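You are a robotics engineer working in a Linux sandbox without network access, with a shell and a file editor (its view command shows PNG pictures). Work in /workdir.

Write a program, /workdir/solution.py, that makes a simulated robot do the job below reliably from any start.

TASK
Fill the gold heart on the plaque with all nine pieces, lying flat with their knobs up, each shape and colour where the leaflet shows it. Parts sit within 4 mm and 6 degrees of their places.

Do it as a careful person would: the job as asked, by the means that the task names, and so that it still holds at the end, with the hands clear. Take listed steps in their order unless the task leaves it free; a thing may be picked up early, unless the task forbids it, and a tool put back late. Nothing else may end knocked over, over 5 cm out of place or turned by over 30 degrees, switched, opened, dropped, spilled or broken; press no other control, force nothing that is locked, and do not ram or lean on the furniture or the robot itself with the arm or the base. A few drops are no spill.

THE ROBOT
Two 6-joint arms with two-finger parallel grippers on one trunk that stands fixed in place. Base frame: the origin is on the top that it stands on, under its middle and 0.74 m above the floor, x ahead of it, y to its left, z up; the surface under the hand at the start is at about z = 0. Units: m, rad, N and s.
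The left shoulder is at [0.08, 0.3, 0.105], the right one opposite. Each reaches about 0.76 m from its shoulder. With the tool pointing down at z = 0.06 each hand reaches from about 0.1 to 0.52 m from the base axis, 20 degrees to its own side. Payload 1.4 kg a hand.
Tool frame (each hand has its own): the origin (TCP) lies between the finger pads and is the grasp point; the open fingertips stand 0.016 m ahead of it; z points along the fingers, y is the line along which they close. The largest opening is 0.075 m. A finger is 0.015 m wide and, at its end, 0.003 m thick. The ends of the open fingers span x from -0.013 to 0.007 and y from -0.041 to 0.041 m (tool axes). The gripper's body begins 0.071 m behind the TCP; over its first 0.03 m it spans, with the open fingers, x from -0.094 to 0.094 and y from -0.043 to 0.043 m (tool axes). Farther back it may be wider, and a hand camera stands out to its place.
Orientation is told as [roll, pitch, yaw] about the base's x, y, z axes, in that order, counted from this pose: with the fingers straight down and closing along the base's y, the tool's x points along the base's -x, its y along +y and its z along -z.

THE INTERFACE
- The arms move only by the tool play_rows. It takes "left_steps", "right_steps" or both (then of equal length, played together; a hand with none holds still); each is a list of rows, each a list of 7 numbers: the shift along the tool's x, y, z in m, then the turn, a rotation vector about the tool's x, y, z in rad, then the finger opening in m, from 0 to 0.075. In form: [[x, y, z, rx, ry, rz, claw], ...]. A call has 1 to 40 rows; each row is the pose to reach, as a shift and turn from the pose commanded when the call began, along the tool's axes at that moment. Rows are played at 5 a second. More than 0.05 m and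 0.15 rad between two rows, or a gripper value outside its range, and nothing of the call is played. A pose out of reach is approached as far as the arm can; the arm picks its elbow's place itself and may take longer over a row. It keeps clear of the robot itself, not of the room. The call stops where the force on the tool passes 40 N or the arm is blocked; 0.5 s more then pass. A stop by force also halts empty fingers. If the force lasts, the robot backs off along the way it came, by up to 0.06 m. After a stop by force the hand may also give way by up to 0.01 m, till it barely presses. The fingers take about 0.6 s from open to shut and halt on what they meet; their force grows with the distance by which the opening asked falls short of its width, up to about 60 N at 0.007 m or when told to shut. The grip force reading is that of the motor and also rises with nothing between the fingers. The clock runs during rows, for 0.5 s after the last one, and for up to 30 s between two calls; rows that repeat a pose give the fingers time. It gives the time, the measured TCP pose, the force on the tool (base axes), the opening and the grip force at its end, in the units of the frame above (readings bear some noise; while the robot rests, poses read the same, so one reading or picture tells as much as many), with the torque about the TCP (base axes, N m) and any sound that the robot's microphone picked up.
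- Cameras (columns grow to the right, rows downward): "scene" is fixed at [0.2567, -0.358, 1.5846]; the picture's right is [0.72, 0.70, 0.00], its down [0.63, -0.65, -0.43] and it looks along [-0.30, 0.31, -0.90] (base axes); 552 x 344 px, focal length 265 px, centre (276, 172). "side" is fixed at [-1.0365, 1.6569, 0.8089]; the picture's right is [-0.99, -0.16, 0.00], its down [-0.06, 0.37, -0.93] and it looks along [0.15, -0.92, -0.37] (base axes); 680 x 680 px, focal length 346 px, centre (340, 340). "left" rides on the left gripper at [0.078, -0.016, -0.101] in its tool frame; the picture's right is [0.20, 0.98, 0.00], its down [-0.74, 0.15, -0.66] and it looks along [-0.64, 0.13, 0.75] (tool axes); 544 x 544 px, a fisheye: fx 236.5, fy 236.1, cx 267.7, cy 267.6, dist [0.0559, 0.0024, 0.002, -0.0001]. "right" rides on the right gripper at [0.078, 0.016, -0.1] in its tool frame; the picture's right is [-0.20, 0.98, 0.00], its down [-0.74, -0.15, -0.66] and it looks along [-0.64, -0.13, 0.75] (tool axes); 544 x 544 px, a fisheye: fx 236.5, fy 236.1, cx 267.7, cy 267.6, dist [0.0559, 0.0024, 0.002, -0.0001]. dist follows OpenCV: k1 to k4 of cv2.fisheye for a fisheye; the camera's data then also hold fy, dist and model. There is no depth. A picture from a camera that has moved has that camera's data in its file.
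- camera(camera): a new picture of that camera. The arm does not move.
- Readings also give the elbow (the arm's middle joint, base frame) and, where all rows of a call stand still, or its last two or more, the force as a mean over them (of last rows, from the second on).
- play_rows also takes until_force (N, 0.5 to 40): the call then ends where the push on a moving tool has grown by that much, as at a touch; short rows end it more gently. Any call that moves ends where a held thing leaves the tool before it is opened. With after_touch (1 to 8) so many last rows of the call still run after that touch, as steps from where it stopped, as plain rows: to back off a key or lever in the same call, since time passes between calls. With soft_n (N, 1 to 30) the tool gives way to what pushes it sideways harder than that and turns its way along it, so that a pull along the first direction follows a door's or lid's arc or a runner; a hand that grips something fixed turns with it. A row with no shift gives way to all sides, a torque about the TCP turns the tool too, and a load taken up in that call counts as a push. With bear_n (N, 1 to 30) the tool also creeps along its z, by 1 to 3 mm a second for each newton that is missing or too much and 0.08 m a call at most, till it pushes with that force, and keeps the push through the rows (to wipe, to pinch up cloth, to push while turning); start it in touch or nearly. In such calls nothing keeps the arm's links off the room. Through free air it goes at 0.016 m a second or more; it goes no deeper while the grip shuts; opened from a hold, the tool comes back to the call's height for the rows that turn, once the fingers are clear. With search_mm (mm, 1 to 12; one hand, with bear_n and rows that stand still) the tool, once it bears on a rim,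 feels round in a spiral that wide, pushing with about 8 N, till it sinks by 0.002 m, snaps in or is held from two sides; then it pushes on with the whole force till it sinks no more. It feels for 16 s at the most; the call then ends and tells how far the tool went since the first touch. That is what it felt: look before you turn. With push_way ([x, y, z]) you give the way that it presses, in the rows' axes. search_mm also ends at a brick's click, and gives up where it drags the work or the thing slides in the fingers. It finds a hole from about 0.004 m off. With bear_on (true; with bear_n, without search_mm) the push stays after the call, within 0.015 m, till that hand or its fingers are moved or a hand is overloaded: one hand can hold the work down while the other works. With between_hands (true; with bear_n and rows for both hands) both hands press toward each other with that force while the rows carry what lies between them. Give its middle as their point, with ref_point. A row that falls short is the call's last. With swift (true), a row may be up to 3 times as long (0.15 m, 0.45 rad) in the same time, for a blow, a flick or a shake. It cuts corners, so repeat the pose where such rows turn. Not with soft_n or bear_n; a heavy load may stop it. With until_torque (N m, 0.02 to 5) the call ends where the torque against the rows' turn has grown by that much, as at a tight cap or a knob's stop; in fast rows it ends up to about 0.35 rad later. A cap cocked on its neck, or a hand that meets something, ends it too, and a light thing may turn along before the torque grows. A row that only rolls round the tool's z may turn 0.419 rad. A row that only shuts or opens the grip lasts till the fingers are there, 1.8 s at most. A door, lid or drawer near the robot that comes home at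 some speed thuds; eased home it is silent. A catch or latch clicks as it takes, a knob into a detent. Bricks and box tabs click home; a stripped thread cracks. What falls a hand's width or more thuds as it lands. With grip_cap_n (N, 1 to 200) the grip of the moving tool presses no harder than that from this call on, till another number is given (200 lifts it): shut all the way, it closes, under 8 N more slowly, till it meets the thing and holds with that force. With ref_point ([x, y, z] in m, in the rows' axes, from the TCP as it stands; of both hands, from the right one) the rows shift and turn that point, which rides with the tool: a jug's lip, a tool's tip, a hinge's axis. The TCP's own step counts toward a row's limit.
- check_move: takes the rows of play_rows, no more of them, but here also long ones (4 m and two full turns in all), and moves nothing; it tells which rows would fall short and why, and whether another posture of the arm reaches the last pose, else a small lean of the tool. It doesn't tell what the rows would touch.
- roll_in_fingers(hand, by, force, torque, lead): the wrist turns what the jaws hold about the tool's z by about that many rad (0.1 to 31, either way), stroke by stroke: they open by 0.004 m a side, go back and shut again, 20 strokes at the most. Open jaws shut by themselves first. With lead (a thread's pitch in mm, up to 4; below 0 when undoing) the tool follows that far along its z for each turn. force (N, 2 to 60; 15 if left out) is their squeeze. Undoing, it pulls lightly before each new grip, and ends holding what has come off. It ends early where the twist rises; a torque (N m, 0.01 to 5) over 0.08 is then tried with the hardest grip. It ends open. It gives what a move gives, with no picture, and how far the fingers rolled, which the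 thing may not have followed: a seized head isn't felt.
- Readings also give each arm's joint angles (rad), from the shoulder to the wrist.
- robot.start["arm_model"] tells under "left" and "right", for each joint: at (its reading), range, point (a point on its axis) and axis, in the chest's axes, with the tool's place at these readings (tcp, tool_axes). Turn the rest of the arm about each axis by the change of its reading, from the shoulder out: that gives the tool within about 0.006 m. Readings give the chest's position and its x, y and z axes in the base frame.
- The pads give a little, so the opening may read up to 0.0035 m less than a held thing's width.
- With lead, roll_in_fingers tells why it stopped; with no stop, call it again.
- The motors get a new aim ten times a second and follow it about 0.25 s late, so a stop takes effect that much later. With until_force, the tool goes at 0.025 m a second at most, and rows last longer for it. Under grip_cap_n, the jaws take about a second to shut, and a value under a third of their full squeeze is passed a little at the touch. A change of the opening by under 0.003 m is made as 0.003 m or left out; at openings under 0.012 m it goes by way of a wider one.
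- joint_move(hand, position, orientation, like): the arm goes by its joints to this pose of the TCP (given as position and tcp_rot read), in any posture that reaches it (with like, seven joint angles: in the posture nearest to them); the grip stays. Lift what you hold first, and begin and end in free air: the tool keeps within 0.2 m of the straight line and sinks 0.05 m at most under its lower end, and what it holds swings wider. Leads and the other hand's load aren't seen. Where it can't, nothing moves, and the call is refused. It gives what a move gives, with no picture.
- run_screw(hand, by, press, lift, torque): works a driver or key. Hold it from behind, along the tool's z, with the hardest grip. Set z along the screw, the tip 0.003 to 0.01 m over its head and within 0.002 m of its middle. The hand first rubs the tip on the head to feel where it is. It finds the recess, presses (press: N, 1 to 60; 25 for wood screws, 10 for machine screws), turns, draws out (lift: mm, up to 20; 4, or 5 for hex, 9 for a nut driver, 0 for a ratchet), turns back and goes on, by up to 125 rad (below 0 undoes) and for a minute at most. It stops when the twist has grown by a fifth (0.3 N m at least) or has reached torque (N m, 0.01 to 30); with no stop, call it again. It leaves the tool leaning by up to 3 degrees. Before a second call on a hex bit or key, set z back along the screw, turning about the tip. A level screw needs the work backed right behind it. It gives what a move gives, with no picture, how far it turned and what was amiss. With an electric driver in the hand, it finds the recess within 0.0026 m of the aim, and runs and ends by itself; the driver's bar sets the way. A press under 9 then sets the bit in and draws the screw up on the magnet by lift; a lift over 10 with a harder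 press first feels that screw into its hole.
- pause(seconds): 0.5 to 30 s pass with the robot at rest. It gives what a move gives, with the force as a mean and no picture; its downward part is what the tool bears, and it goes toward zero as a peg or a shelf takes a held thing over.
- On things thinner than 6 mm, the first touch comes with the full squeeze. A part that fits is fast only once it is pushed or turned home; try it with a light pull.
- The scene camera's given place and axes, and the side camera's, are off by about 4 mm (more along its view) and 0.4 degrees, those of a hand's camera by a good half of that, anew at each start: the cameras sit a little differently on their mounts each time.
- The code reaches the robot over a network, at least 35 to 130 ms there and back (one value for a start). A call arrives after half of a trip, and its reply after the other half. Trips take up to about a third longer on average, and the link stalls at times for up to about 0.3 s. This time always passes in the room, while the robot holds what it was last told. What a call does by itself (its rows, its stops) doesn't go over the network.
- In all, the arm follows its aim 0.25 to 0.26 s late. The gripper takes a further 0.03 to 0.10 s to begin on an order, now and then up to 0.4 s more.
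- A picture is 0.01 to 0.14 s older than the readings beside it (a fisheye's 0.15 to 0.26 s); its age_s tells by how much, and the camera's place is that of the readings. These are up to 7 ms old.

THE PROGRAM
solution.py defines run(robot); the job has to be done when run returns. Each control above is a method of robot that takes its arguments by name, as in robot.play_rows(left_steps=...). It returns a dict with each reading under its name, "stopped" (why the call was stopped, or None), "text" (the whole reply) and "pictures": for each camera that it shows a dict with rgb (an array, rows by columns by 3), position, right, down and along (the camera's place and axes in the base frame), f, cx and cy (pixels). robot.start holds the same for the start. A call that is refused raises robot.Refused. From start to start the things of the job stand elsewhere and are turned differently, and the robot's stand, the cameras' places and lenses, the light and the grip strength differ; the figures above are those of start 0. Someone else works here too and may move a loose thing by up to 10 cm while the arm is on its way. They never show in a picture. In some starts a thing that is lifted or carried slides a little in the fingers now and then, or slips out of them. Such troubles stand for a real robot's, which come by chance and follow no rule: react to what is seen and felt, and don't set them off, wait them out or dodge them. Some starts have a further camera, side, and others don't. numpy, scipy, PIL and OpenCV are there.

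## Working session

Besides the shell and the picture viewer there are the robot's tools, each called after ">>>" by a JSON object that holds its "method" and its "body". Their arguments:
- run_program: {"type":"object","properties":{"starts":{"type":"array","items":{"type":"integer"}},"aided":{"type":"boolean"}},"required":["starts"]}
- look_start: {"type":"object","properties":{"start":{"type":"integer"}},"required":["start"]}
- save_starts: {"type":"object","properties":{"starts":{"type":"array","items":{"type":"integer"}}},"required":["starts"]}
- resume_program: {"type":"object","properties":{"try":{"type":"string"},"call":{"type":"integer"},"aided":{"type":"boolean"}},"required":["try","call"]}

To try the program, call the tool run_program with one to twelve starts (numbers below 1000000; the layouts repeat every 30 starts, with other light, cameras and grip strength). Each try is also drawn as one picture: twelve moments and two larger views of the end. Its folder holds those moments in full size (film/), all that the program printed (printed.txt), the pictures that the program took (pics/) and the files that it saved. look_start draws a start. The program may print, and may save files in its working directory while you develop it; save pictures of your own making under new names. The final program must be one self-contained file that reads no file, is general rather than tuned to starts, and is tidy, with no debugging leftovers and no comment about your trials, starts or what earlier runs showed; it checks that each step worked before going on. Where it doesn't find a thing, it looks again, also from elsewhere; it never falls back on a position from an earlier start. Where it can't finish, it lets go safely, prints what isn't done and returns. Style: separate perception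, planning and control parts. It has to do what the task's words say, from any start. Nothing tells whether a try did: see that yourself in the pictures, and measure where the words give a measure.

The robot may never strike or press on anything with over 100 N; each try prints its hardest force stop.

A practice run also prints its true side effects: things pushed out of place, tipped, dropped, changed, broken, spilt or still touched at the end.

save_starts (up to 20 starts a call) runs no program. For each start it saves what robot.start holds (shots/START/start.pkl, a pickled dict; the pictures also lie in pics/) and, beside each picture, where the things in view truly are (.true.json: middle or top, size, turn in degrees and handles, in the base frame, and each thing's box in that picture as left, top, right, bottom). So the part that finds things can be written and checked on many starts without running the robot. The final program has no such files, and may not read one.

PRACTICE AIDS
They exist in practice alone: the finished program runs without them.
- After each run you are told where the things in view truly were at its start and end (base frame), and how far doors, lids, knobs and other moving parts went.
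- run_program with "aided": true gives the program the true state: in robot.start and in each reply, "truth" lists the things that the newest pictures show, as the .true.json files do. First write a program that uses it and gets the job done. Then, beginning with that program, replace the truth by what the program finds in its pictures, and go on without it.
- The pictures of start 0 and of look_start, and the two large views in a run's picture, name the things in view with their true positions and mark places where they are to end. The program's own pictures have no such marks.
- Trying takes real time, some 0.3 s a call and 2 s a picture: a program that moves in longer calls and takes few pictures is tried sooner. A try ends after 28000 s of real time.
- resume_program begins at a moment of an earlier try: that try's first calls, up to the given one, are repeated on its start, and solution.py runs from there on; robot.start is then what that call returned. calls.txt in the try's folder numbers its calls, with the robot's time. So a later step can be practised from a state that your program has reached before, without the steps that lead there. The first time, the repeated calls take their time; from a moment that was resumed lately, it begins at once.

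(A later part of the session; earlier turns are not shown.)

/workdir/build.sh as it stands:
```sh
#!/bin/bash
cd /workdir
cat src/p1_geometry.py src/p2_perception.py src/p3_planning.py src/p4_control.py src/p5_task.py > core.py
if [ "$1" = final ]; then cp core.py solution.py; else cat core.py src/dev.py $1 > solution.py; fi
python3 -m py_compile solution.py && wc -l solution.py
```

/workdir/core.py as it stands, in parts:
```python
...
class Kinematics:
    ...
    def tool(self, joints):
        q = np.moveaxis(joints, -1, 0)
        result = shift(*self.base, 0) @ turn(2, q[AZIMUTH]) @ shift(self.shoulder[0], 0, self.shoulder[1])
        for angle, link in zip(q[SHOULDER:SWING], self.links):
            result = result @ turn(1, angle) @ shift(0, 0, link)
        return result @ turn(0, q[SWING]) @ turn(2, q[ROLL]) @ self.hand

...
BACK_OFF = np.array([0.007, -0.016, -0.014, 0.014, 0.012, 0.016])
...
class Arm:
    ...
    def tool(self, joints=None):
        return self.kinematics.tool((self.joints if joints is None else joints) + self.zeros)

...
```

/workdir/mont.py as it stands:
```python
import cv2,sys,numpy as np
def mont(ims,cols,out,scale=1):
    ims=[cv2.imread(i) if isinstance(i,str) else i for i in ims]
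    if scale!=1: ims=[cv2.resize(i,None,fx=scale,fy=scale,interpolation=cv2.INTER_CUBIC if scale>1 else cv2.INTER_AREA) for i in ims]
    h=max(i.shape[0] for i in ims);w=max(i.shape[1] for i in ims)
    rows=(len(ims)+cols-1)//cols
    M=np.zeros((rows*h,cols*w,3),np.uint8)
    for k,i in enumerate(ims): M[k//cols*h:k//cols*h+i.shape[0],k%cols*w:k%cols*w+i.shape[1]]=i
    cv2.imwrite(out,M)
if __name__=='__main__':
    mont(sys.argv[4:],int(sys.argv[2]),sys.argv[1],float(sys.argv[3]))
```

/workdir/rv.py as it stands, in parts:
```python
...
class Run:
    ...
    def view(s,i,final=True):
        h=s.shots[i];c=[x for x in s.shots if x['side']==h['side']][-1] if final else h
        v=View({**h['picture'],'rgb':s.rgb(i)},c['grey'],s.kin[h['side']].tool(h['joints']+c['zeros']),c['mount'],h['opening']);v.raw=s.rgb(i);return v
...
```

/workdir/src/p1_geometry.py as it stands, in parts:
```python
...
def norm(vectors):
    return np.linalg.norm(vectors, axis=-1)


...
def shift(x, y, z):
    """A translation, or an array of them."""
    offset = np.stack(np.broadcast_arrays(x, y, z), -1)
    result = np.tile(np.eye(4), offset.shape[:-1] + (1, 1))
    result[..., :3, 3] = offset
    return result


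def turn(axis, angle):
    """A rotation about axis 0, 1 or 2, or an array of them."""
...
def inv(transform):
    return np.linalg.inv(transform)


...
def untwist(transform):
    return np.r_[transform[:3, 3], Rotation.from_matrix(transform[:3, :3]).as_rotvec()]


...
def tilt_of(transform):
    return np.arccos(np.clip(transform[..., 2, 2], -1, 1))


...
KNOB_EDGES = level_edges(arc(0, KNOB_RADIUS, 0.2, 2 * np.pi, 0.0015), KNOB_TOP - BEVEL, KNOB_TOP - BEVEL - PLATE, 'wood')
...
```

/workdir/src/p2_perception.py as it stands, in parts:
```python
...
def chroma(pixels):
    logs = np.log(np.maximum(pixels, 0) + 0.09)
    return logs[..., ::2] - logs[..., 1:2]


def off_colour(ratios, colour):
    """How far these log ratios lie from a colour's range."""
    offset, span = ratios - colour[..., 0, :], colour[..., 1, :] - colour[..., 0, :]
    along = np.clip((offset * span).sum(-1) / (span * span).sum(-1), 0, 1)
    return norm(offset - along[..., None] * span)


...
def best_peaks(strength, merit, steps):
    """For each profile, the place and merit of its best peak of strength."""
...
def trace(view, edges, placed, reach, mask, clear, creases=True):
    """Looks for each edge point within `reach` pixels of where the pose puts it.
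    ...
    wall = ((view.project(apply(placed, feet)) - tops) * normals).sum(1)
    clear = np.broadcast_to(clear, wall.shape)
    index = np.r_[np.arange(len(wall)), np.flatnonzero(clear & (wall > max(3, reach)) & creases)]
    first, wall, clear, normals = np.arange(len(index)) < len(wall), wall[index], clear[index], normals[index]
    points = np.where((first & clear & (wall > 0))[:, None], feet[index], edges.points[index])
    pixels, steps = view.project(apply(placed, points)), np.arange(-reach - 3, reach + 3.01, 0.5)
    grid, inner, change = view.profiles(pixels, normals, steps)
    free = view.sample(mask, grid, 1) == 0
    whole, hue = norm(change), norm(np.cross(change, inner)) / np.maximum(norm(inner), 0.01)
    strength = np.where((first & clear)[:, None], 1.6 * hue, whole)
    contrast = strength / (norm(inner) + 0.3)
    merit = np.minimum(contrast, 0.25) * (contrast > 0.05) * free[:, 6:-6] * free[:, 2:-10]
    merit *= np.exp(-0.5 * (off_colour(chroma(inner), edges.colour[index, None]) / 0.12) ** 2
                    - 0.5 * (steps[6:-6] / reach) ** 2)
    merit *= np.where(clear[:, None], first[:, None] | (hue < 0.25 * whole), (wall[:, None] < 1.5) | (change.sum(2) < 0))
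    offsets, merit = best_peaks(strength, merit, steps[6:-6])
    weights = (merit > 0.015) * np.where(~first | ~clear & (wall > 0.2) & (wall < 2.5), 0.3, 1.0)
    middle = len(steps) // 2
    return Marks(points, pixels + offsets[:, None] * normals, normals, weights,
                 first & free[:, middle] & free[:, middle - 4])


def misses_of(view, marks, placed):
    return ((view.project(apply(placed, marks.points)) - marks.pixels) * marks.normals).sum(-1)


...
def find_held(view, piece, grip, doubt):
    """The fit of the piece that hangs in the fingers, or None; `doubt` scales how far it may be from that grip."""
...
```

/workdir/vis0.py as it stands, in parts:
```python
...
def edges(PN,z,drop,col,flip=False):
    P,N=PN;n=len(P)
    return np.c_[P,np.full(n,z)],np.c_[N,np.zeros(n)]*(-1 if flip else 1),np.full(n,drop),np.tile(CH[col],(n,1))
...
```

View /workdir/v/a.png

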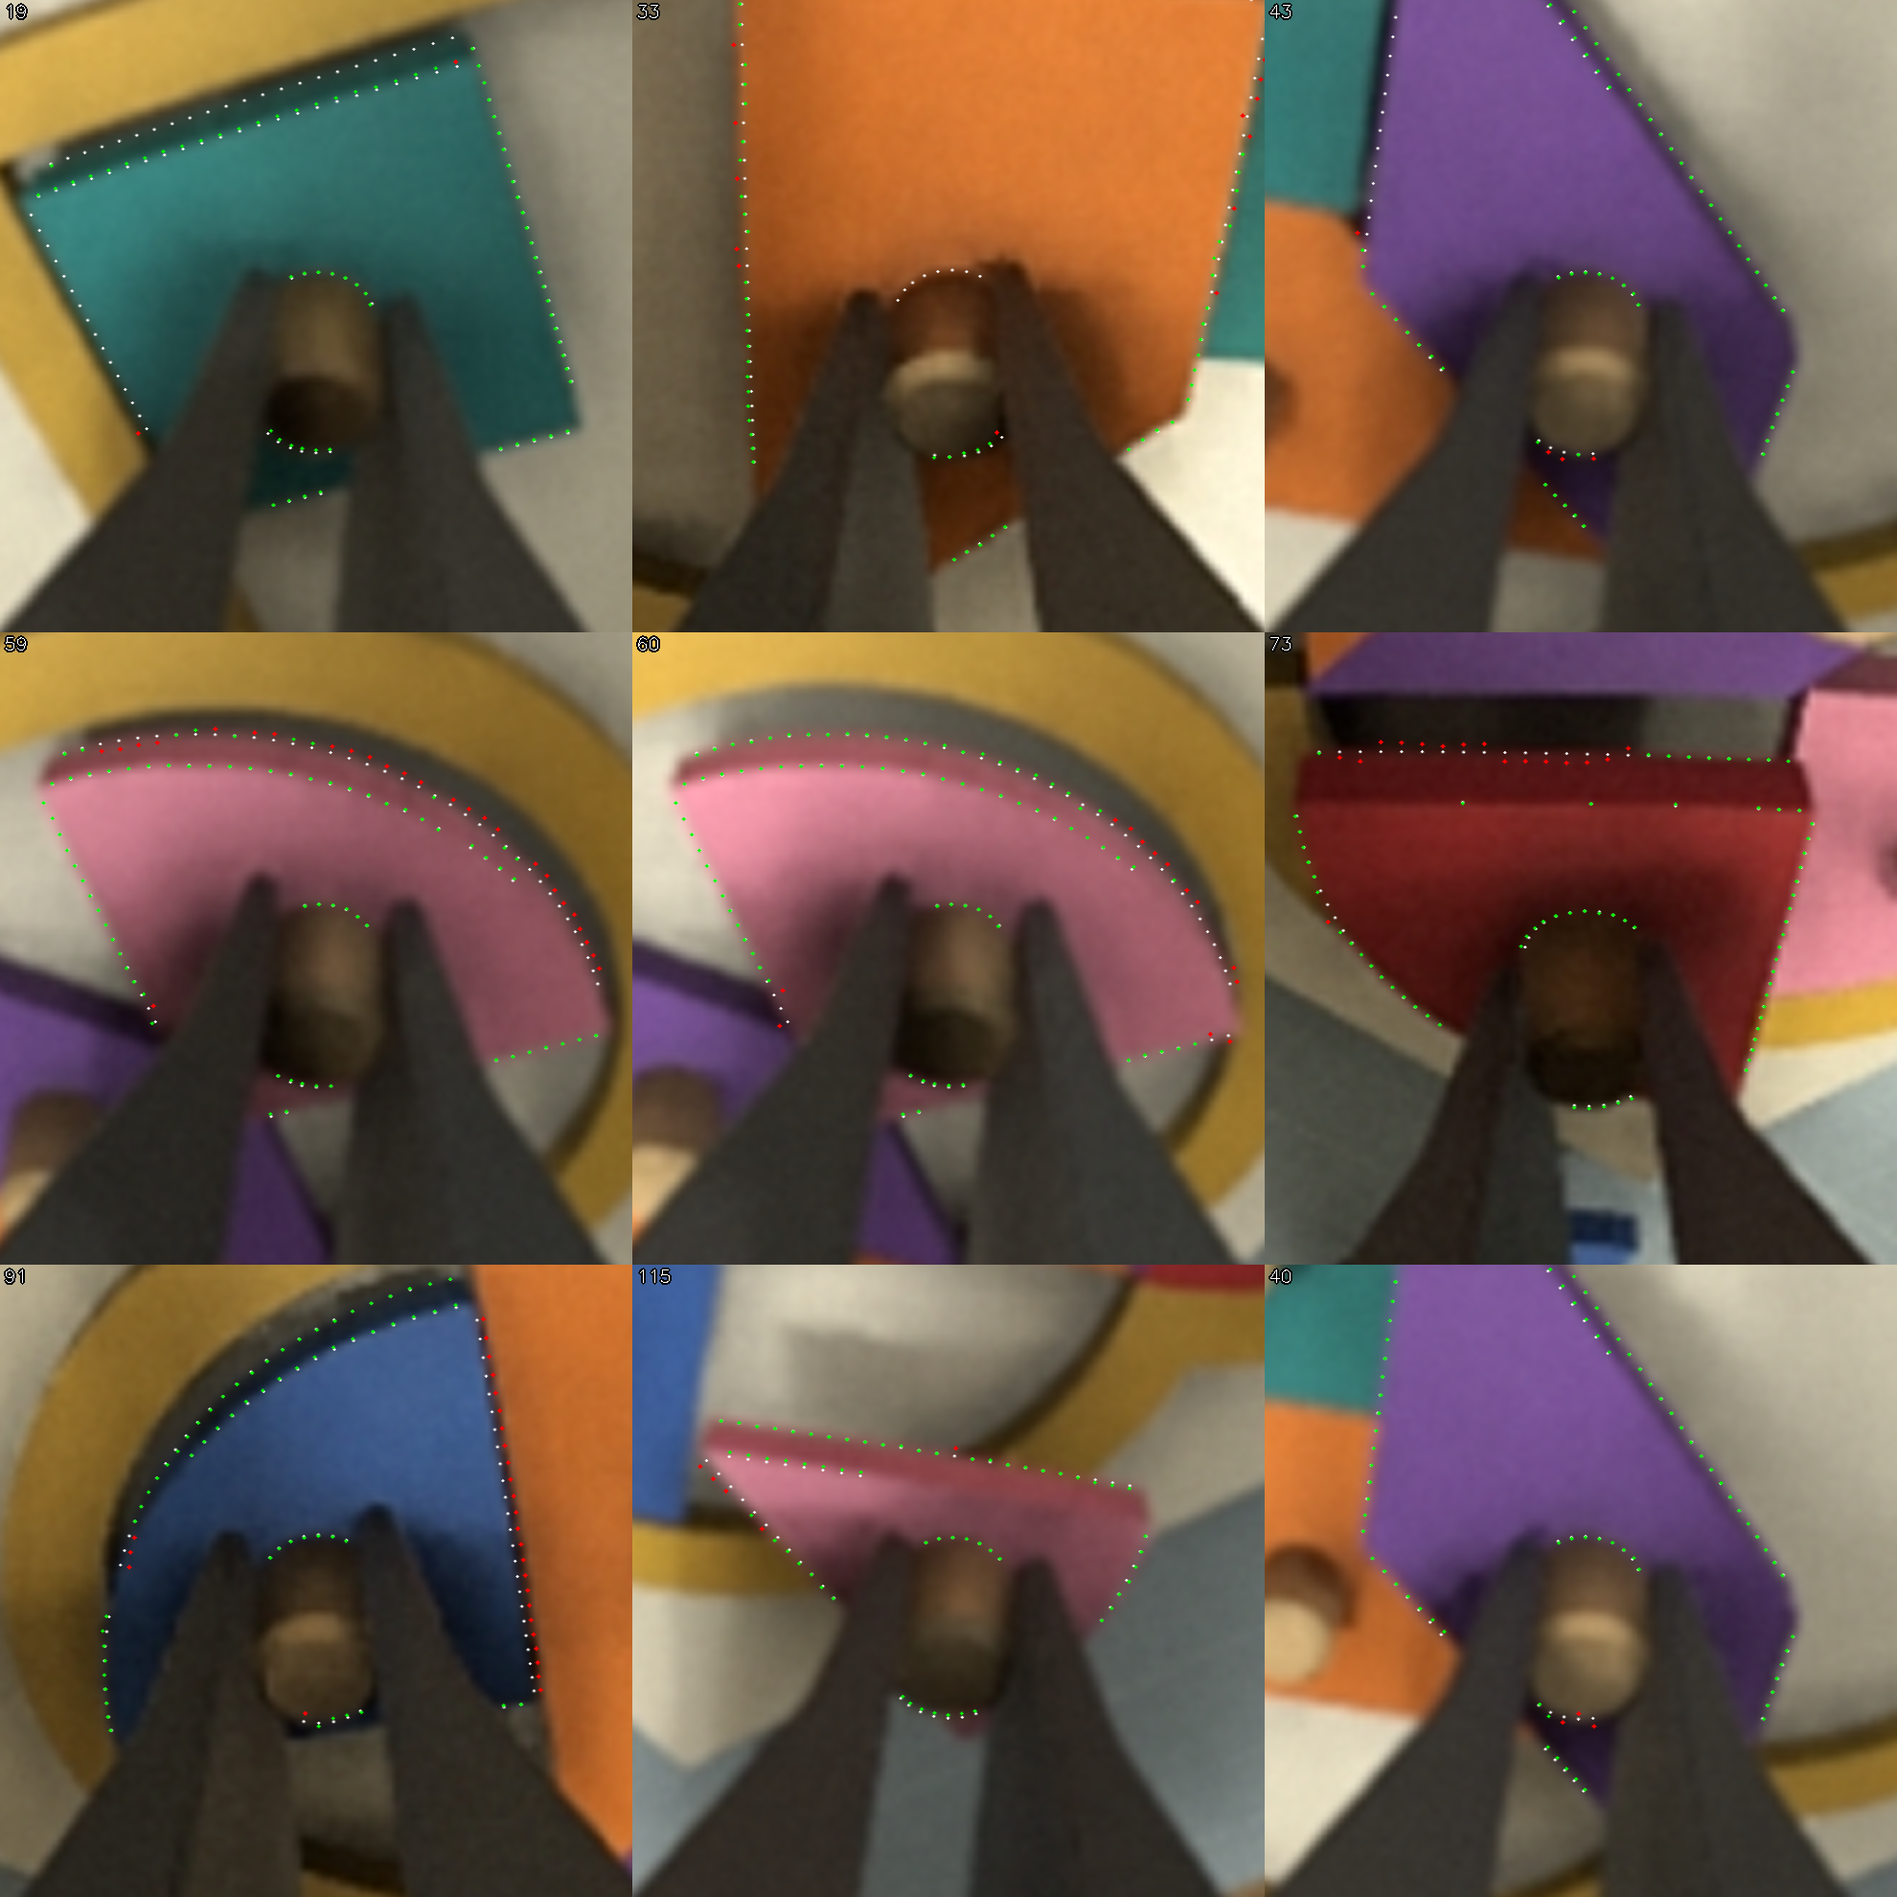

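```bash
cd /workdir; python3 - <<'E'
s=open('src/p2_perception.py').read()
a=s.index("    whole, hue = norm(change)");b=s.index("    offsets, merit = best_peaks(strength, merit, steps[6:-6])\n    weights")
s=s[:a]+'''    alike = np.exp(-0.5 * (off_colour(chroma(inner), edges.colour[index, None]) / 0.12) ** 2)
    own = (inner * alike[..., None] ** 4).sum(1, keepdims=True) + 1e-9
    whole, hue = norm(change), norm(np.cross(change, own)) / norm(own)
    by_hue = first & clear & (wall > -0.5) & (wall < reach + 2)
    strength = np.where(by_hue[:, None], 1.6 * hue, whole)
    contrast = strength / (norm(inner) + 0.3)
    merit = np.minimum(contrast, 0.25) * (contrast > 0.05) * free[:, 6:-6] * free[:, 2:-10]
    merit *= alike * np.exp(-0.5 * (steps[6:-6] / reach) ** 2)
    merit *= np.where(clear[:, None], first[:, None] | (hue < 0.25 * whole), (wall[:, None] < 1.5) | (change.sum(2) < 0))
'''+s[b:]
open('src/p2_perception.py','w').write(s)
E
./build.sh; cat > q.py <<'E'
from rv import *
r=Run('011')
prev=None
for i,(p,g) in r.held.items():
    if i in (18,21,24,27,35,44,65,74,93,120,124,127,132): prev=(i,p);continue
    v=r.view(i)
    if prev is None or prev[0]!=i-1 and prev[0]!=i-2 or prev[1] is not p or i==40: first=g@shift(0,0,-0.001);ref=None
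    f=find_held(v,p,first,1.0);prev=(i,p)
    if not f: print(i,p.name,'NONE');continue
    G=inv(v.tool)@f.pose
    if ref is None: ref=G;first=G
    m=trace(v,KNOB_EDGES,f.pose,2,v.hidden,True,False);ms=misses_of(v,m,f.pose);top=m.points[:,2]>0.02;w=m.weights>0
    print(i,p.name[:10],f'q{f.quality:.2f} s{f.seen:.2f} k{f.knob:.2f}',untwist(inv(ref)@G)*1e3,f'tilt {tilt_of(f.pose):.3f}','top',(w&top).sum(),np.median(ms[w&top]).round(2) if (w&top).any() else '','base',(w&~top).sum(),np.median(ms[w&~top]).round(2) if (w&~top).any() else '')
E
time python3 q.py
```

```text
1505 solution.py
14 teal squar q1.00 s0.77 k0.93 [ 0. -0. -0.  0.  0. -0.] tilt 0.006 top 6 -0.16 base 8 -0.08
15 teal squar q1.00 s0.77 k1.00 [ 0.3  0.  -0.5 -1.9 -8.9 -0.8] tilt 0.033 top 6 0.6 base 9 -0.06
16 teal squar q1.00 s0.77 k0.93 [ 0.  -0.1 -0.1 -1.3 -9.4 -0.8] tilt 0.010 top 5 0.32 base 8 0.05
17 teal squar q1.00 s0.77 k0.93 [ 0.2 -0.  -0.4 -2.3 -9.6 -0.8] tilt 0.017 top 6 0.54 base 8 -0.01
19 teal square NONE
20 teal squar q1.00 s0.77 k1.00 [ 0.1 -0.1 -0.2 -3.9 -7.2 -0.3] tilt 0.020 top 6 0.29 base 8 -0.06
22 teal squar q0.94 s0.73 k1.00 [  0.2  -0.1  -0.2  -3.6 -11.5  -0.7] tilt 0.007 top 6 0.29 base 8 -0.02
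23 teal squar q1.00 s0.77 k1.00 [ 0.2 -0.1 -0.3 -3.3 -8.8  1. ] tilt 0.027 top 6 0.43 base 8 -0.01
25 teal squar q0.69 s0.53 k0.93 [ 0.  -0.2 -0.1 -3.5 -8.5  0.9] tilt 0.002 top 5 0.52 base 8 0.08
26 teal squar q1.00 s0.77 k1.00 [  0.3  -0.1  -0.3  -3.9 -11.9   0.6] tilt 0.030 top 6 0.29 base 8 -0.02
31 orange lon q1.00 s0.67 k0.92 [-0.  0.  0.  0. -0.  0.] tilt 0.009 top 5 -0.12 base 6 -0.28
32 orange lon q0.99 s0.67 k0.23 [ 0.1 -0.1  0.1 -0.8 -3.9 -3.1] tilt 0.019 top 5 0.35 base 0 
33 orange lon q1.00 s0.67 k0.31 [ 0.1 -0.2  0.2 -0.4 -4.2 -0.7] tilt 0.014 top 5 -0.11 base 0 
34 orange lon q1.00 s0.67 k0.31 [ 0.1 -0.2  0.3 -0.4 -5.1 -0.6] tilt 0.021 top 5 -0.13 base 0 
39 purple sla q1.00 s0.68 k1.00 [ 0.  0.  0. -0. -0. -0.] tilt 0.017 top 5 -0.12 base 8 -0.07
40 purple sla q0.99 s0.67 k0.92 [ 0.  0.  0. -0.  0. -0.] tilt 0.018 top 5 -0.11 base 7 -0.04
41 purple sla q0.96 s0.65 k0.92 [ 0.  -0.   0.1  2.  -2.1 -0.3] tilt 0.007 top 6 0.05 base 7 0.01
42 purple sla q0.97 s0.66 k0.92 [ 0.  -0.1  0.1  3.  -3.6 -0.4] tilt 0.016 top 5 0.06 base 7 -0.02
43 purple sla q0.96 s0.65 k0.92 [ 0.  -0.1  0.1  3.8 -4.  -1. ] tilt 0.040 top 5 0.06 base 7 -0.07
57 pink quart q1.00 s0.73 k1.00 [0. 0. 0. 0. 0. 0.] tilt 0.008 top 5 -0.06 base 6 -0.07
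58 pink quart q0.95 s0.69 k0.91 [ -0.1  -0.1   0.3   1.2 -12.4   8.8] tilt 0.014 top 5 0.37 base 6 -0.16
59 pink quart q0.87 s0.64 k0.92 [-0.3 -0.1  0.4 -1.2 -1.5  2.8] tilt 0.066 top 5 0.08 base 6 -0.03
60 pink quart q0.85 s0.62 k1.00 [-0.2  0.1  0.2 14.5 -4.6 14.1] tilt 0.088 top 5 0.25 base 6 -0.04
61 pink quart q0.85 s0.62 k0.82 [-0.2 -0.   0.2 -1.6 -0.7  6.4] tilt 0.054 top 3 0.3 base 7 -0.0
62 pink quart q0.92 s0.67 k1.00 [ -0.    0.1   0.1  15.9 -11.4  14.2] tilt 0.116 top 5 0.05 base 6 -0.11
63 pink quart q0.90 s0.66 k0.92 [-0.2  0.   0.3  1.1 -8.9  5.8] tilt 0.084 top 5 0.18 base 6 -0.16
64 pink quart q0.81 s0.59 k0.91 [-0.2 -0.   0.  -1.8 -1.3  8.6] tilt 0.037 top 4 0.19 base 6 -0.03
69 red quarte q1.00 s0.74 k1.00 [-0.  0.  0.  0.  0. -0.] tilt 0.010 top 5 -0.3 base 11 -0.14
70 red quarte q0.98 s0.73 k0.88 [-0.2  0.1 -0.2  3.2  2.5 -3.8] tilt 0.014 top 5 -0.38 base 11 -0.3
71 red quarte q0.97 s0.73 k0.75 [ 0.  -0.   0.1  2.7  5.9 -4.9] tilt 0.005 top 5 -0.36 base 9 -0.39
72 red quarte q0.95 s0.72 k0.75 [ 0.  -0.   0.2  5.3  6.7 -1.9] tilt 0.015 top 5 -0.18 base 9 -0.3
73 red quarte q0.97 s0.72 k0.81 [ 0.1 -0.   0.1  0.9  2.6  0.8] tilt 0.016 top 5 -0.31 base 10 -0.43
78 blue quart q0.98 s0.73 k1.00 [-0.  0.  0. -0.  0. -0.] tilt 0.011 top 6 0.0 base 7 -0.17
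79 blue quart q1.00 s0.74 k1.00 [ 0.1  0.1 -0.3  2.  -0.2 -2.2] tilt 0.035 top 5 -0.18 base 7 -0.07
80 blue quart q0.75 s0.55 k1.00 [ 0.  -0.3  0.4  2.9 -1.3  6.5] tilt 0.013 top 5 -0.15 base 7 0.04
81 blue quart q1.00 s0.74 k1.00 [ 0.   0.1 -0.1  2.2  0.1 -3.6] tilt 0.003 top 5 -0.28 base 7 -0.12
87 blue quart q0.93 s0.67 k1.00 [ 0. -0.  0.  0. -0.  0.] tilt 0.005 top 5 0.04 base 7 0.1
88 blue quart q0.93 s0.67 k1.00 [-0.  -0.   0.1 -0.2  0.1  0.7] tilt 0.007 top 5 -0.11 base 7 0.04
89 blue quart q0.89 s0.64 k1.00 [ 0.  -0.1  0.2  0.4  2.1  1.6] tilt 0.007 top 5 0.04 base 7 0.05
90 blue quart q0.93 s0.67 k0.83 [ 0.1 -1.   1.1 -2.2  0.2 -9. ] tilt 0.014 top 5 0.11 base 6 0.33
91 blue quart q0.92 s0.66 k0.83 [ 0.  -1.   1.  -1.6  1.4 -2.2] tilt 0.043 top 5 0.41 base 6 0.17
92 blue quart q0.79 s0.56 k0.58 [ 0.3 -1.3  2.1 -2.6  1.5  0.2] tilt 0.062 top 5 1.2 base 6 -0.2
110 pink wedge q1.00 s0.77 k0.94 [-0.  0.  0.  0.  0. -0.] tilt 0.014 top 6 -0.03 base 9 0.07
115 pink wedge q0.95 s0.62 k0.58 [-0.  0.  0.  0. -0.  0.] tilt 0.131 top 7 1.12 base 7 -0.44
116 pink wedge q1.00 s0.65 k0.92 [  0.6   0.6  -1.2  10.8 -10.7   4.5] tilt 0.040 top 6 0.3 base 9 -0.1
117 pink wedge q1.00 s0.65 k0.83 [ 0.   0.  -0.2  7.3 -5.3 -0.9] tilt 0.005 top 6 0.63 base 7 -0.08
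118 pink wedge q1.00 s0.65 k0.85 [ 0.2  0.4 -0.6 11.2 -9.3  2.1] tilt 0.046 top 6 0.39 base 6 0.11
119 pink wedge q1.00 s0.65 k0.69 [ 0.2  0.3 -0.6  7.4 -5.5  2.8] tilt 0.047 top 6 0.76 base 6 0.02
121 pink wedge q1.00 s0.65 k0.92 [ 0.1  0.3 -0.5  8.7 -6.5  4.6] tilt 0.049 top 6 0.58 base 7 0.04
122 pink wedge q1.00 s0.65 k0.75 [ 0.3  0.3 -0.7  7.6 -6.   2.1] tilt 0.060 top 5 0.13 base 8 0.05
123 pink wedge q1.00 s0.65 k0.85 [ 0.2  0.3 -0.5 10.3 -8.6  3.8] tilt 0.054 top 6 0.68 base 7 -0.06
125 pink wedge q1.00 s0.65 k0.92 [ 0.2  0.2 -0.4  9.9 -8.1  3.8] tilt 0.046 top 6 0.42 base 8 0.07
126 pink wedge q1.00 s0.65 k0.69 [ 0.2  0.3 -0.5  8.1 -6.4  5.8] tilt 0.044 top 6 0.68 base 6 -0.13
128 pink wedge q1.00 s0.65 k0.83 [ 0.2  0.3 -0.5  7.8 -5.7  2.2] tilt 0.039 top 7 0.86 base 7 -0.12
129 pink wedge q1.00 s0.65 k0.85 [ 0.2  0.4 -0.6 10.3 -8.6  6.9] tilt 0.061 top 5 0.43 base 7 -0.12
130 pink wedge q1.00 s0.65 k0.85 [ 0.3  0.4 -0.6 10.1 -8.8  5. ] tilt 0.059 top 6 0.59 base 7 -0.18
131 pink wedge q1.00 s0.65 k0.77 [ 0.2  0.4 -0.6  9.5 -8.1  7.3] tilt 0.042 top 6 0.23 base 6 -0.06
138 green wedg q1.00 s0.67 k0.85 [-0. -0.  0.  0.  0. -0.] tilt 0.012 top 6 -0.29 base 7 -0.09
real	0m7.100s
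user	0m6.972s
sys	0m0.311s
```

```bash
cd /workdir; cat > q.py <<'E'
from rv import *
r=Run('011')
M=r.log['moves']
S=[m for m in M if len(m['path'])==5 and m['free'] and np.allclose(m['path'][1]-m['path'][-1],BACK_OFF)]
for side in('left','right'):
    E=np.array([m['end']-m['path'][-1] for m in S if m['side']==side]);print(side,len(E),E.mean(0)*1e3,E.std(0)*1e3)
for m in S[:60]:
    k=r.kin[m['side']];g=m['path'][-1];d=(k.tool(m['end'])-k.tool(g))[:3,3];a=g[0];d=turn(2,-a)[:3,:3]@d
    print(m['call'],m['side'][0],'err',(m['end']-g)*1e3,'cmd-end',(m['command']-m['end'])*1e3,'rad,tan,z',d*1e3)
E
time python3 q.py
```

```text
left 58 [ 0.1  0.7 -0.1  0.1 -0.3  0. ] [2.1 3.4 4.6 3.8 2.6 2.1]
right 17 [-0.3  1.6  2.7 -1.6  0.2 -0.2] [0.9 3.5 7.1 6.9 3.4 4.3]
38 l err [ 4.8 10.2 -4.7  3.5 -6.   4.3] cmd-end [-12.6   8.4  11.8  -8.8 -11.9 -15. ] rad,tan,z [ 0.1  2.7 -1.9]
44 l err [-1.2  5.   2.1  0.7 -0.3  0.1] cmd-end [-10.1   8.    7.8  -8.1 -11.8 -14.8] rad,tan,z [-1.  -0.3 -1.9]
50 l err [-1.   2.3 -7.7  3.1 -0.7 -1.7] cmd-end [ -9.5   7.5  16.2 -11.  -11.2 -13.1] rad,tan,z [ 1.4 -0.3  1.1]
56 l err [-2.7  5.1  7.  -2.4 -0.5 -0.1] cmd-end [ -7.1   3.3   6.5  -7.5 -10.9 -13.5] rad,tan,z [-1.7 -0.8 -3.1]
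57 l err [-1.4 -2.6 -1.9  1.8 -5.8 -1. ] cmd-end [ -6.6   7.6  10.7 -10.   -5.2 -12.6] rad,tan,z [0.2 0.5 1.3]
78 r err [-1.9  7.2  9.9 -3.8 -3.4 -4.7] cmd-end [ -1.4  15.    8.7 -10.6  -3.7  -5.3] rad,tan,z [-2.  -0.4 -5.1]
79 r err [-0.2 -1.9 -1.8 -0.3  1.9  4.3] cmd-end [ -1.3  17.5  14.7 -11.9  -5.7  -9.9] rad,tan,z [ 0.6 -0.2  1.1]
100 l err [-2.4 -1.3  4.1 -1.8 -5.5 -0.2] cmd-end [ -3.5  11.7   7.9  -9.6  -6.7 -10.6] rad,tan,z [-0.7  0.1 -0.5]
102 l err [ 3.1  0.2  5.7 -5.2  1.9  2. ] cmd-end [ -7.3  11.5   3.9  -5.3  -8.9 -12.7] rad,tan,z [-0.4  0.8 -1.5]
144 l err [-6.9 -1.4  6.5 -0.5  0.5  1.3] cmd-end [ -3.6  17.9   2.9  -6.3 -10.  -13.1] rad,tan,z [-1.6 -2.2 -1. ]
145 l err [-1.9  0.4 -1.8  0.5  1.5  2. ] cmd-end [ -3.   17.2   7.4  -7.1 -11.5 -15.1] rad,tan,z [ 0.5 -0.8  0.3]
146 l err [-0.4  4.7 -4.   3.8  0.3 -2.2] cmd-end [ -3.6  12.7  10.5 -10.6 -11.1 -11.9] rad,tan,z [ 0.  -0.3 -0.4]
148 l err [ 0.7 -2.6 -3.3  0.3  2.4  3.7] cmd-end [ -4.5  18.   11.5  -8.6 -13.3 -16.8] rad,tan,z [ 1.1 -0.   1.5]
149 l err [ 0.9 -1.5  0.9  1.5 -4.3  0.1] cmd-end [ -5.   18.2   8.9 -10.   -7.9 -15.1] rad,tan,z [-0.6  1.   0.4]
150 l err [-0.3 -1.3  1.7  4.9 -1.3 -3.1] cmd-end [ -4.2  18.7   7.7 -14.   -9.  -12. ] rad,tan,z [-1.7 -0.   0.2]
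151 l err [-0.5  6.  -3.8  0.8 -1.1 -4.3] cmd-end [ -3.9  11.8  12.6 -11.9  -8.6  -9.6] rad,tan,z [ 0.6 -0.1 -0.9]
152 l err [ 1.3  0.7 -3.8 -0.9  1.1  0.3] cmd-end [ -5.5  14.8  14.  -10.5 -10.4 -12.5] rad,tan,z [1.3 0.3 0.6]
153 l err [ 0.8  0.1 -3.8  3.  -3.2 -0. ] cmd-end [ -5.5  15.1  15.6 -14.   -6.5 -12.2] rad,tan,z [0.4 0.8 1. ]
155 l err [ 0.3 -1.7  8.9 -3.2  1.8  1.6] cmd-end [ -5.4  16.9   4.4  -9.  -10.3 -13.8] rad,tan,z [-1.8 -0.1 -1.6]
156 l err [-0.9 -0.2  1.2 -2.3  2.4 -1.9] cmd-end [ -4.3  16.4   6.8  -8.  -12.  -11.3] rad,tan,z [ 0.2 -0.8 -0.3]
157 l err [ 0.8 -3.2  3.9 -3.7  0.1 -0.2] cmd-end [ -5.7  19.4   3.5  -5.6 -10.7 -12.1] rad,tan,z [-0.2  0.3 -0. ]
159 l err [ 1.9  4.3 -6.3  0.6  0.5  0.6] cmd-end [ -7.   13.3  12.1  -8.3 -11.2 -12.8] rad,tan,z [1.5 0.5 0.1]
161 l err [ 2.  -4.3  2.7 -4.6 -0.3  0.9] cmd-end [ -8.1  19.6   6.4  -3.4 -10.6 -13.4] rad,tan,z [0.5 0.7 0.6]
182 r err [ 1.4  6.1  3.4  8.7 -2.9  4.6] cmd-end [ -7.2  11.3  20.6 -30.2  -6.1 -15.7] rad,tan,z [-3.2  1.4 -4.1]
183 r err [ -0.5   5.1  23.1 -22.4  -1.3  -6.9] cmd-end [-6.6  6.6 -1.3 -4.7 -5.5 -7.7] rad,tan,z [-0.5 -0.3 -8.2]
184 r err [-1.   1.2  7.8 -9.2  3.7 -1.3] cmd-end [-5.8  7.4  1.5 -5.8 -9.8 -9.4] rad,tan,z [ 0.3 -1.1 -2.5]
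185 r err [-0.7  0.9 -4.5  2.4 -2.2 -2.9] cmd-end [ -5.6   7.1  10.1 -13.   -5.7  -7.2] rad,tan,z [ 0.5 -0.1  0.8]
186 r err [ 0.3  1.3 -1.8 -2.1  6.2  6.6] cmd-end [ -6.3   6.3   9.4  -9.6 -13.1 -15.4] rad,tan,z [ 0.9 -0.6 -0. ]
187 r err [-2.   0.2  6.2 -2.  -5.  -2.6] cmd-end [-4.1  6.9  2.2 -8.8 -4.5 -9. ] rad,tan,z [-1.  -0.2 -1.8]
189 r err [-0.4 -2.6 -4.9  2.4 -4.1 -4.8] cmd-end [ -4.9   9.6  10.6 -12.4  -3.3  -5.7] rad,tan,z [0.7 0.3 2.6]
190 r err [-0.2 -2.1  9.9 -9.7  0.4  5.5] cmd-end [ -4.9  10.2  -2.   -1.3  -6.  -13.9] rad,tan,z [-0.   0.1 -1.5]
191 r err [ 0.7 -1.   2.2  3.6  3.4 -0.7] cmd-end [ -5.7  10.1   1.2 -10.2  -9.2 -10.2] rad,tan,z [-1.4 -0.3 -0.3]
192 r err [-1.1 -2.4 -1.9 -0.2 -1.8 -4.6] cmd-end [-4.2 11.9  4.3 -8.  -5.4 -6. ] rad,tan,z [ 0.6 -0.4  1.7]
193 r err [-0.  -2.7 -5.7  6.1  2.4  5.6] cmd-end [ -4.8  13.2   8.9 -14.2  -9.  -14.3] rad,tan,z [-0.1 -0.2  2.7]
213 l err [-0.2  3.7 -8.2  7.   0.1 -3.6] cmd-end [ -0.9  17.9  13.4 -14.2  -6.1  -9.6] rad,tan,z [ 0.2 -0.2  0.6]
235 r err [-1.1  6.8  5.7 -2.1 -2.7  0.1] cmd-end [-3.9  8.3  5.7 -6.6 -4.9 -9.5] rad,tan,z [-1.3  0.  -3.8]
236 r err [ 0.7  2.4 -0.6  0.6  5.5  4. ] cmd-end [ -4.9   6.6   8.5  -8.  -11.1 -13.4] rad,tan,z [-0.1 -0.5 -0.8]
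238 r err [ 0.4  6.7 -2.   0.9  3.2 -0.9] cmd-end [ -5.    1.   10.1  -8.6 -11.6 -10.6] rad,tan,z [ 0.  -0.4 -2. ]
240 r err [ 0.1  2.5  0.3  0.2  0.  -4.5] cmd-end [ -4.9   1.3   9.   -8.4 -10.2  -6.5] rad,tan,z [-0.3 -0.2 -1. ]
306 l err [-1.9  1.5  3.2 -0.5 -5.8 -0.5] cmd-end [ -3.5  26.4   4.   -7.5  -4.3 -11.4] rad,tan,z [-0.8  0.2 -1.3]
307 l err [-1.2  0.2 -2.   0.4  2.5  0.1] cmd-end [ -2.6  26.5   7.2  -8.1  -7.5 -11.6] rad,tan,z [ 0.4 -0.9  0.4]
308 l err [-0.8  4.4  0.2 -1.8  5.3 -0.5] cmd-end [ -2.3  22.3   5.9  -6.1 -11.6 -11. ] rad,tan,z [ 0.2 -1.2 -1.7]
309 l err [-0.6  1.4 -0.7 -2.1 -0.4  1.7] cmd-end [ -2.1  23.5   6.7  -5.1  -8.3 -13. ] rad,tan,z [ 0.6 -0.1 -0.4]
311 l err [ 0.3  1.3 -1.7  3.4  0.   0.5] cmd-end [ -2.8  22.9   8.   -9.7  -8.5 -12.5] rad,tan,z [-0.4  0.1 -0. ]
312 l err [ 0.7 -2.5  0.8 -2.4 -2.5  1.8] cmd-end [ -3.3  26.2   6.2  -5.2  -6.  -14. ] rad,tan,z [0.5 0.8 0.7]
313 l err [ 0.5  2.6 -1.6  0.1  0.3  2.7] cmd-end [ -3.4  22.1   8.3  -6.8  -7.8 -15.6] rad,tan,z [ 0.3  0.3 -0.6]
319 l err [-2.3  7.9 -2.   8.3 -0.4 -3.6] cmd-end [ -0.8  15.8   9.3 -15.   -7.2 -10.3] rad,tan,z [-1.9 -1.  -2.3]
320 l err [ 2.  -2.9  1.7 -3.3  1.2  2.6] cmd-end [ -3.7  21.7   6.8  -8.6  -8.6 -14.3] rad,tan,z [0.5 0.7 0.6]
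321 l err [-0.2 -3.9 -0.6 -0.4 -3.1 -1.6] cmd-end [ -2.4  24.2   8.3  -9.9  -4.9 -11.3] rad,tan,z [0.4 0.4 1.6]
323 l err [ 6.1 -1.4  1.4 -6.4  4.6 -0.6] cmd-end [ -8.7  23.2   6.5  -3.7 -11.2 -11.6] rad,tan,z [1.3 1.7 0.1]
324 l err [ 1.7  3.1 -5.2  1.6 -0.5  1. ] cmd-end [ -7.5  19.5  12.4  -8.3  -8.6 -12.9] rad,tan,z [0.8 0.8 0.1]
325 l err [1.5 2.  0.5 0.1 0.4 1.8] cmd-end [ -8.1  19.2   9.1  -7.5  -9.3 -14.2] rad,tan,z [-0.2  0.6 -0.8]
326 l err [ 1.6 -3.1  5.9 -3.4 -2.4  1.8] cmd-end [ -8.8  23.5   3.5  -4.1  -6.6 -14.9] rad,tan,z [-0.6  1.1 -0.2]
327 l err [ 0.2 -3.   1.4 -2.9 -0.4  0.5] cmd-end [ -8.1  24.7   5.6  -3.2  -7.6 -14.3] rad,tan,z [0.5 0.2 0.8]
333 l err [-6.6 -0.9  0.9  0.8 -2.8  0.3] cmd-end [ -1.4  23.7   5.5  -5.8  -5.1 -14.3] rad,tan,z [-0.4 -2.1  0.2]
334 l err [-3.9 -1.5  0.7  0.6 -1.  -4. ] cmd-end [  0.2  24.9   5.2  -6.2  -5.1 -10.2] rad,tan,z [-0.3 -1.6  0.5]
335 l err [-1.3 -4.   5.3 -3.2  1.4  0.6] cmd-end [ -0.5  28.2   0.3  -2.6  -7.  -12.9] rad,tan,z [-0.4 -0.7  0.3]
336 l err [-0.1  3.4 -0.7  5.6  4.9  1.8] cmd-end [ -1.2  22.4   4.  -10.1 -11.1 -14.4] rad,tan,z [-1.3 -0.8 -0.9]
337 l err [ 0.3 -3.9  6.8 -6.9  1.5  0.2] cmd-end [ -1.6  28.3  -3.2   0.1  -9.8 -13.6] rad,tan,z [ 0.1 -0.1 -0.2]
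338 l err [-0.2  6.  -1.9  0.7  0.9 -2.3] cmd-end [ -1.2  20.    2.5  -4.6  -9.8 -11.2] rad,tan,z [ 0.  -0.3 -1.8]
real	0m1.106s
user	0m1.169s
sys	0m0.121s
```

```bash
cd /workdir; python3 - <<'E'
import pickle,numpy as np
A=pickle.load(open('layouts.pkl','rb'))
for k in range(30):
    print(k,'pl',A[k]['heart plaque']['centre'][:2],A[k]['heart plaque']['yaw'],'mat',A[k]['heart mosaic project board']['centre'][:2],[(n,t['centre'],t['size']) for n,t in A[k].items() if 'piece' not in n and 'heart' not in n])
E
```

```text
0 pl [0.417, 0.102] 81.0 mat [0.379, 0.094] [('cardboard base', [0.429, 0.594, 0.005], [0.106, 0.238, 0.01]), ('desk caddy project board', [0.372, 0.094, -0.28], [0.76, 0.34, 0.025])]
1 pl [0.341, 0.092] -90.0 mat [0.386, 0.092] [('cardboard base', [0.32, 0.581, 0.005], [0.106, 0.238, 0.01]), ('keepsake album project board', [0.372, 0.094, -0.136], [0.76, 0.34, 0.019]), ('green paper tube', [0.372, -0.206, -0.244], [0.042, 0.042, 0.08]), ('purple paper tube', [0.372, -0.096, -0.244], [0.042, 0.042, 0.08])]
2 pl [0.412, 0.145] -90.0 mat [0.381, 0.156] [('keepsake album project board', [0.372, 0.144, -0.136], [0.76, 0.34, 0.019]), ('cardboard base', [0.444, 0.644, 0.005], [0.106, 0.238, 0.01]), ('green paper tube', [0.372, -0.156, -0.244], [0.042, 0.042, 0.08]), ('caddy shell', [0.412, 0.144, -0.261], [0.198, 0.101, 0.046])]
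3 pl [0.289, 0.094] -90.0 mat [0.334, 0.094] [('cardboard base', [0.196, 0.594, 0.005], [0.106, 0.238, 0.01]), ('desk caddy project board', [0.322, 0.094, -0.28], [0.76, 0.34, 0.025])]
4 pl [0.289, 0.044] -90.0 mat [0.334, 0.044] [('cardboard base', [0.206, 0.533, 0.005], [0.106, 0.238, 0.01])]
5 pl [0.287, 0.058] -89.0 mat [0.332, 0.059] [('cardboard base', [0.285, 0.534, 0.005], [0.106, 0.238, 0.01])]
6 pl [0.339, -0.006] -90.0 mat [0.384, -0.006] [('cardboard base', [0.345, 0.475, 0.005], [0.106, 0.238, 0.01])]
7 pl [0.289, 0.044] -90.0 mat [0.334, 0.044] [('cardboard base', [0.292, 0.519, 0.005], [0.106, 0.238, 0.01])]
8 pl [0.339, 0.094] -90.0 mat [0.384, 0.094] [('keepsake album project board', [0.372, 0.094, -0.136], [0.76, 0.34, 0.019]), ('cardboard base', [0.304, 0.611, 0.005], [0.106, 0.238, 0.01]), ('green paper tube', [0.372, -0.206, -0.244], [0.042, 0.042, 0.08]), ('purple paper tube', [0.372, -0.096, -0.244], [0.042, 0.042, 0.08])]
9 pl [0.339, -0.006] -90.0 mat [0.384, -0.006] [('cardboard base', [0.398, 0.502, 0.005], [0.106, 0.238, 0.01])]
10 pl [0.289, 0.094] -90.0 mat [0.334, 0.094] [('cardboard base', [0.229, 0.574, 0.005], [0.106, 0.238, 0.01]), ('desk caddy project board', [0.322, 0.094, -0.28], [0.76, 0.34, 0.025])]
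11 pl [0.289, 0.044] -90.0 mat [0.334, 0.044] [('cardboard base', [0.207, 0.546, 0.005], [0.106, 0.238, 0.01])]
12 pl [0.339, 0.044] -90.0 mat [0.384, 0.044] [('cardboard base', [0.42, 0.515, 0.005], [0.106, 0.238, 0.01])]
13 pl [0.339, -0.056] -90.0 mat [0.384, -0.056] [('cardboard base', [0.306, 0.433, 0.005], [0.106, 0.238, 0.01])]
14 pl [0.339, -0.006] -90.0 mat [0.384, -0.006] [('cardboard base', [0.32, 0.484, 0.005], [0.106, 0.238, 0.01])]
15 pl [0.337, 0.085] -89.0 mat [0.382, 0.086] [('cardboard base', [0.264, 0.597, 0.005], [0.106, 0.238, 0.01]), ('desk caddy project board', [0.372, 0.094, -0.28], [0.76, 0.34, 0.025])]
16 pl [0.287, 0.036] -91.0 mat [0.332, 0.035] [('cardboard base', [0.266, 0.505, 0.005], [0.106, 0.238, 0.01])]
17 pl [0.435, -0.011] 178.0 mat [0.375, -0.011] [('cardboard base', [0.32, 0.486, 0.005], [0.106, 0.238, 0.01])]
18 pl [0.289, -0.006] -90.0 mat [0.334, -0.006] [('cardboard base', [0.284, 0.497, 0.005], [0.106, 0.238, 0.01])]
19 pl [0.339, 0.044] -90.0 mat [0.384, 0.044] [('cardboard base', [0.423, 0.547, 0.005], [0.106, 0.238, 0.01])]
20 pl [0.339, 0.094] -90.0 mat [0.384, 0.094] [('cardboard base', [0.387, 0.586, 0.005], [0.106, 0.238, 0.01]), ('desk caddy project board', [0.372, 0.094, -0.28], [0.76, 0.34, 0.025])]
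21 pl [0.339, 0.044] -90.0 mat [0.384, 0.044] [('cardboard base', [0.342, 0.519, 0.005], [0.106, 0.238, 0.01])]
22 pl [0.289, -0.056] -90.0 mat [0.334, -0.056] [('cardboard base', [0.267, 0.438, 0.005], [0.106, 0.238, 0.01])]
23 pl [0.339, -0.006] -90.0 mat [0.384, -0.006] [('cardboard base', [0.283, 0.502, 0.005], [0.106, 0.238, 0.01]), ('green paper tube', [0.372, -0.306, -0.244], [0.042, 0.042, 0.08]), ('purple paper tube', [0.372, -0.196, -0.244], [0.042, 0.042, 0.08]), ('short divider', [0.302, 0.254, -0.263], [0.092, 0.003, 0.041])]
24 pl [0.339, 0.094] -90.0 mat [0.384, 0.094] [('cardboard base', [0.264, 0.586, 0.005], [0.106, 0.238, 0.01]), ('caddy shell', [0.412, 0.094, -0.261], [0.198, 0.101, 0.046]), ('desk caddy project board', [0.372, 0.094, -0.28], [0.76, 0.34, 0.025])]
25 pl [0.339, 0.094] -90.0 mat [0.384, 0.094] [('cardboard base', [0.448, 0.593, 0.005], [0.106, 0.238, 0.01]), ('keepsake album project board', [0.372, 0.094, -0.136], [0.76, 0.34, 0.019]), ('green paper tube', [0.372, -0.206, -0.244], [0.042, 0.042, 0.08]), ('purple paper tube', [0.372, -0.096, -0.244], [0.042, 0.042, 0.08]), ('caddy shell', [0.412, 0.094, -0.261], [0.198, 0.101, 0.046])]
26 pl [0.366, 0.156] -6.0 mat [0.334, 0.144] [('cardboard base', [0.361, 0.641, 0.005], [0.106, 0.238, 0.01]), ('desk caddy project board', [0.322, 0.144, -0.28], [0.76, 0.34, 0.025])]
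27 pl [0.339, 0.094] -90.0 mat [0.384, 0.094] [('cardboard base', [0.321, 0.594, 0.005], [0.106, 0.238, 0.01]), ('desk caddy project board', [0.372, 0.094, -0.28], [0.76, 0.34, 0.025])]
28 pl [0.289, 0.044] -90.0 mat [0.334, 0.044] [('cardboard base', [0.406, 0.531, 0.005], [0.106, 0.238, 0.01])]
29 pl [0.289, 0.044] -90.0 mat [0.334, 0.044] [('cardboard base', [0.243, 0.529, 0.005], [0.106, 0.238, 0.01])]
```

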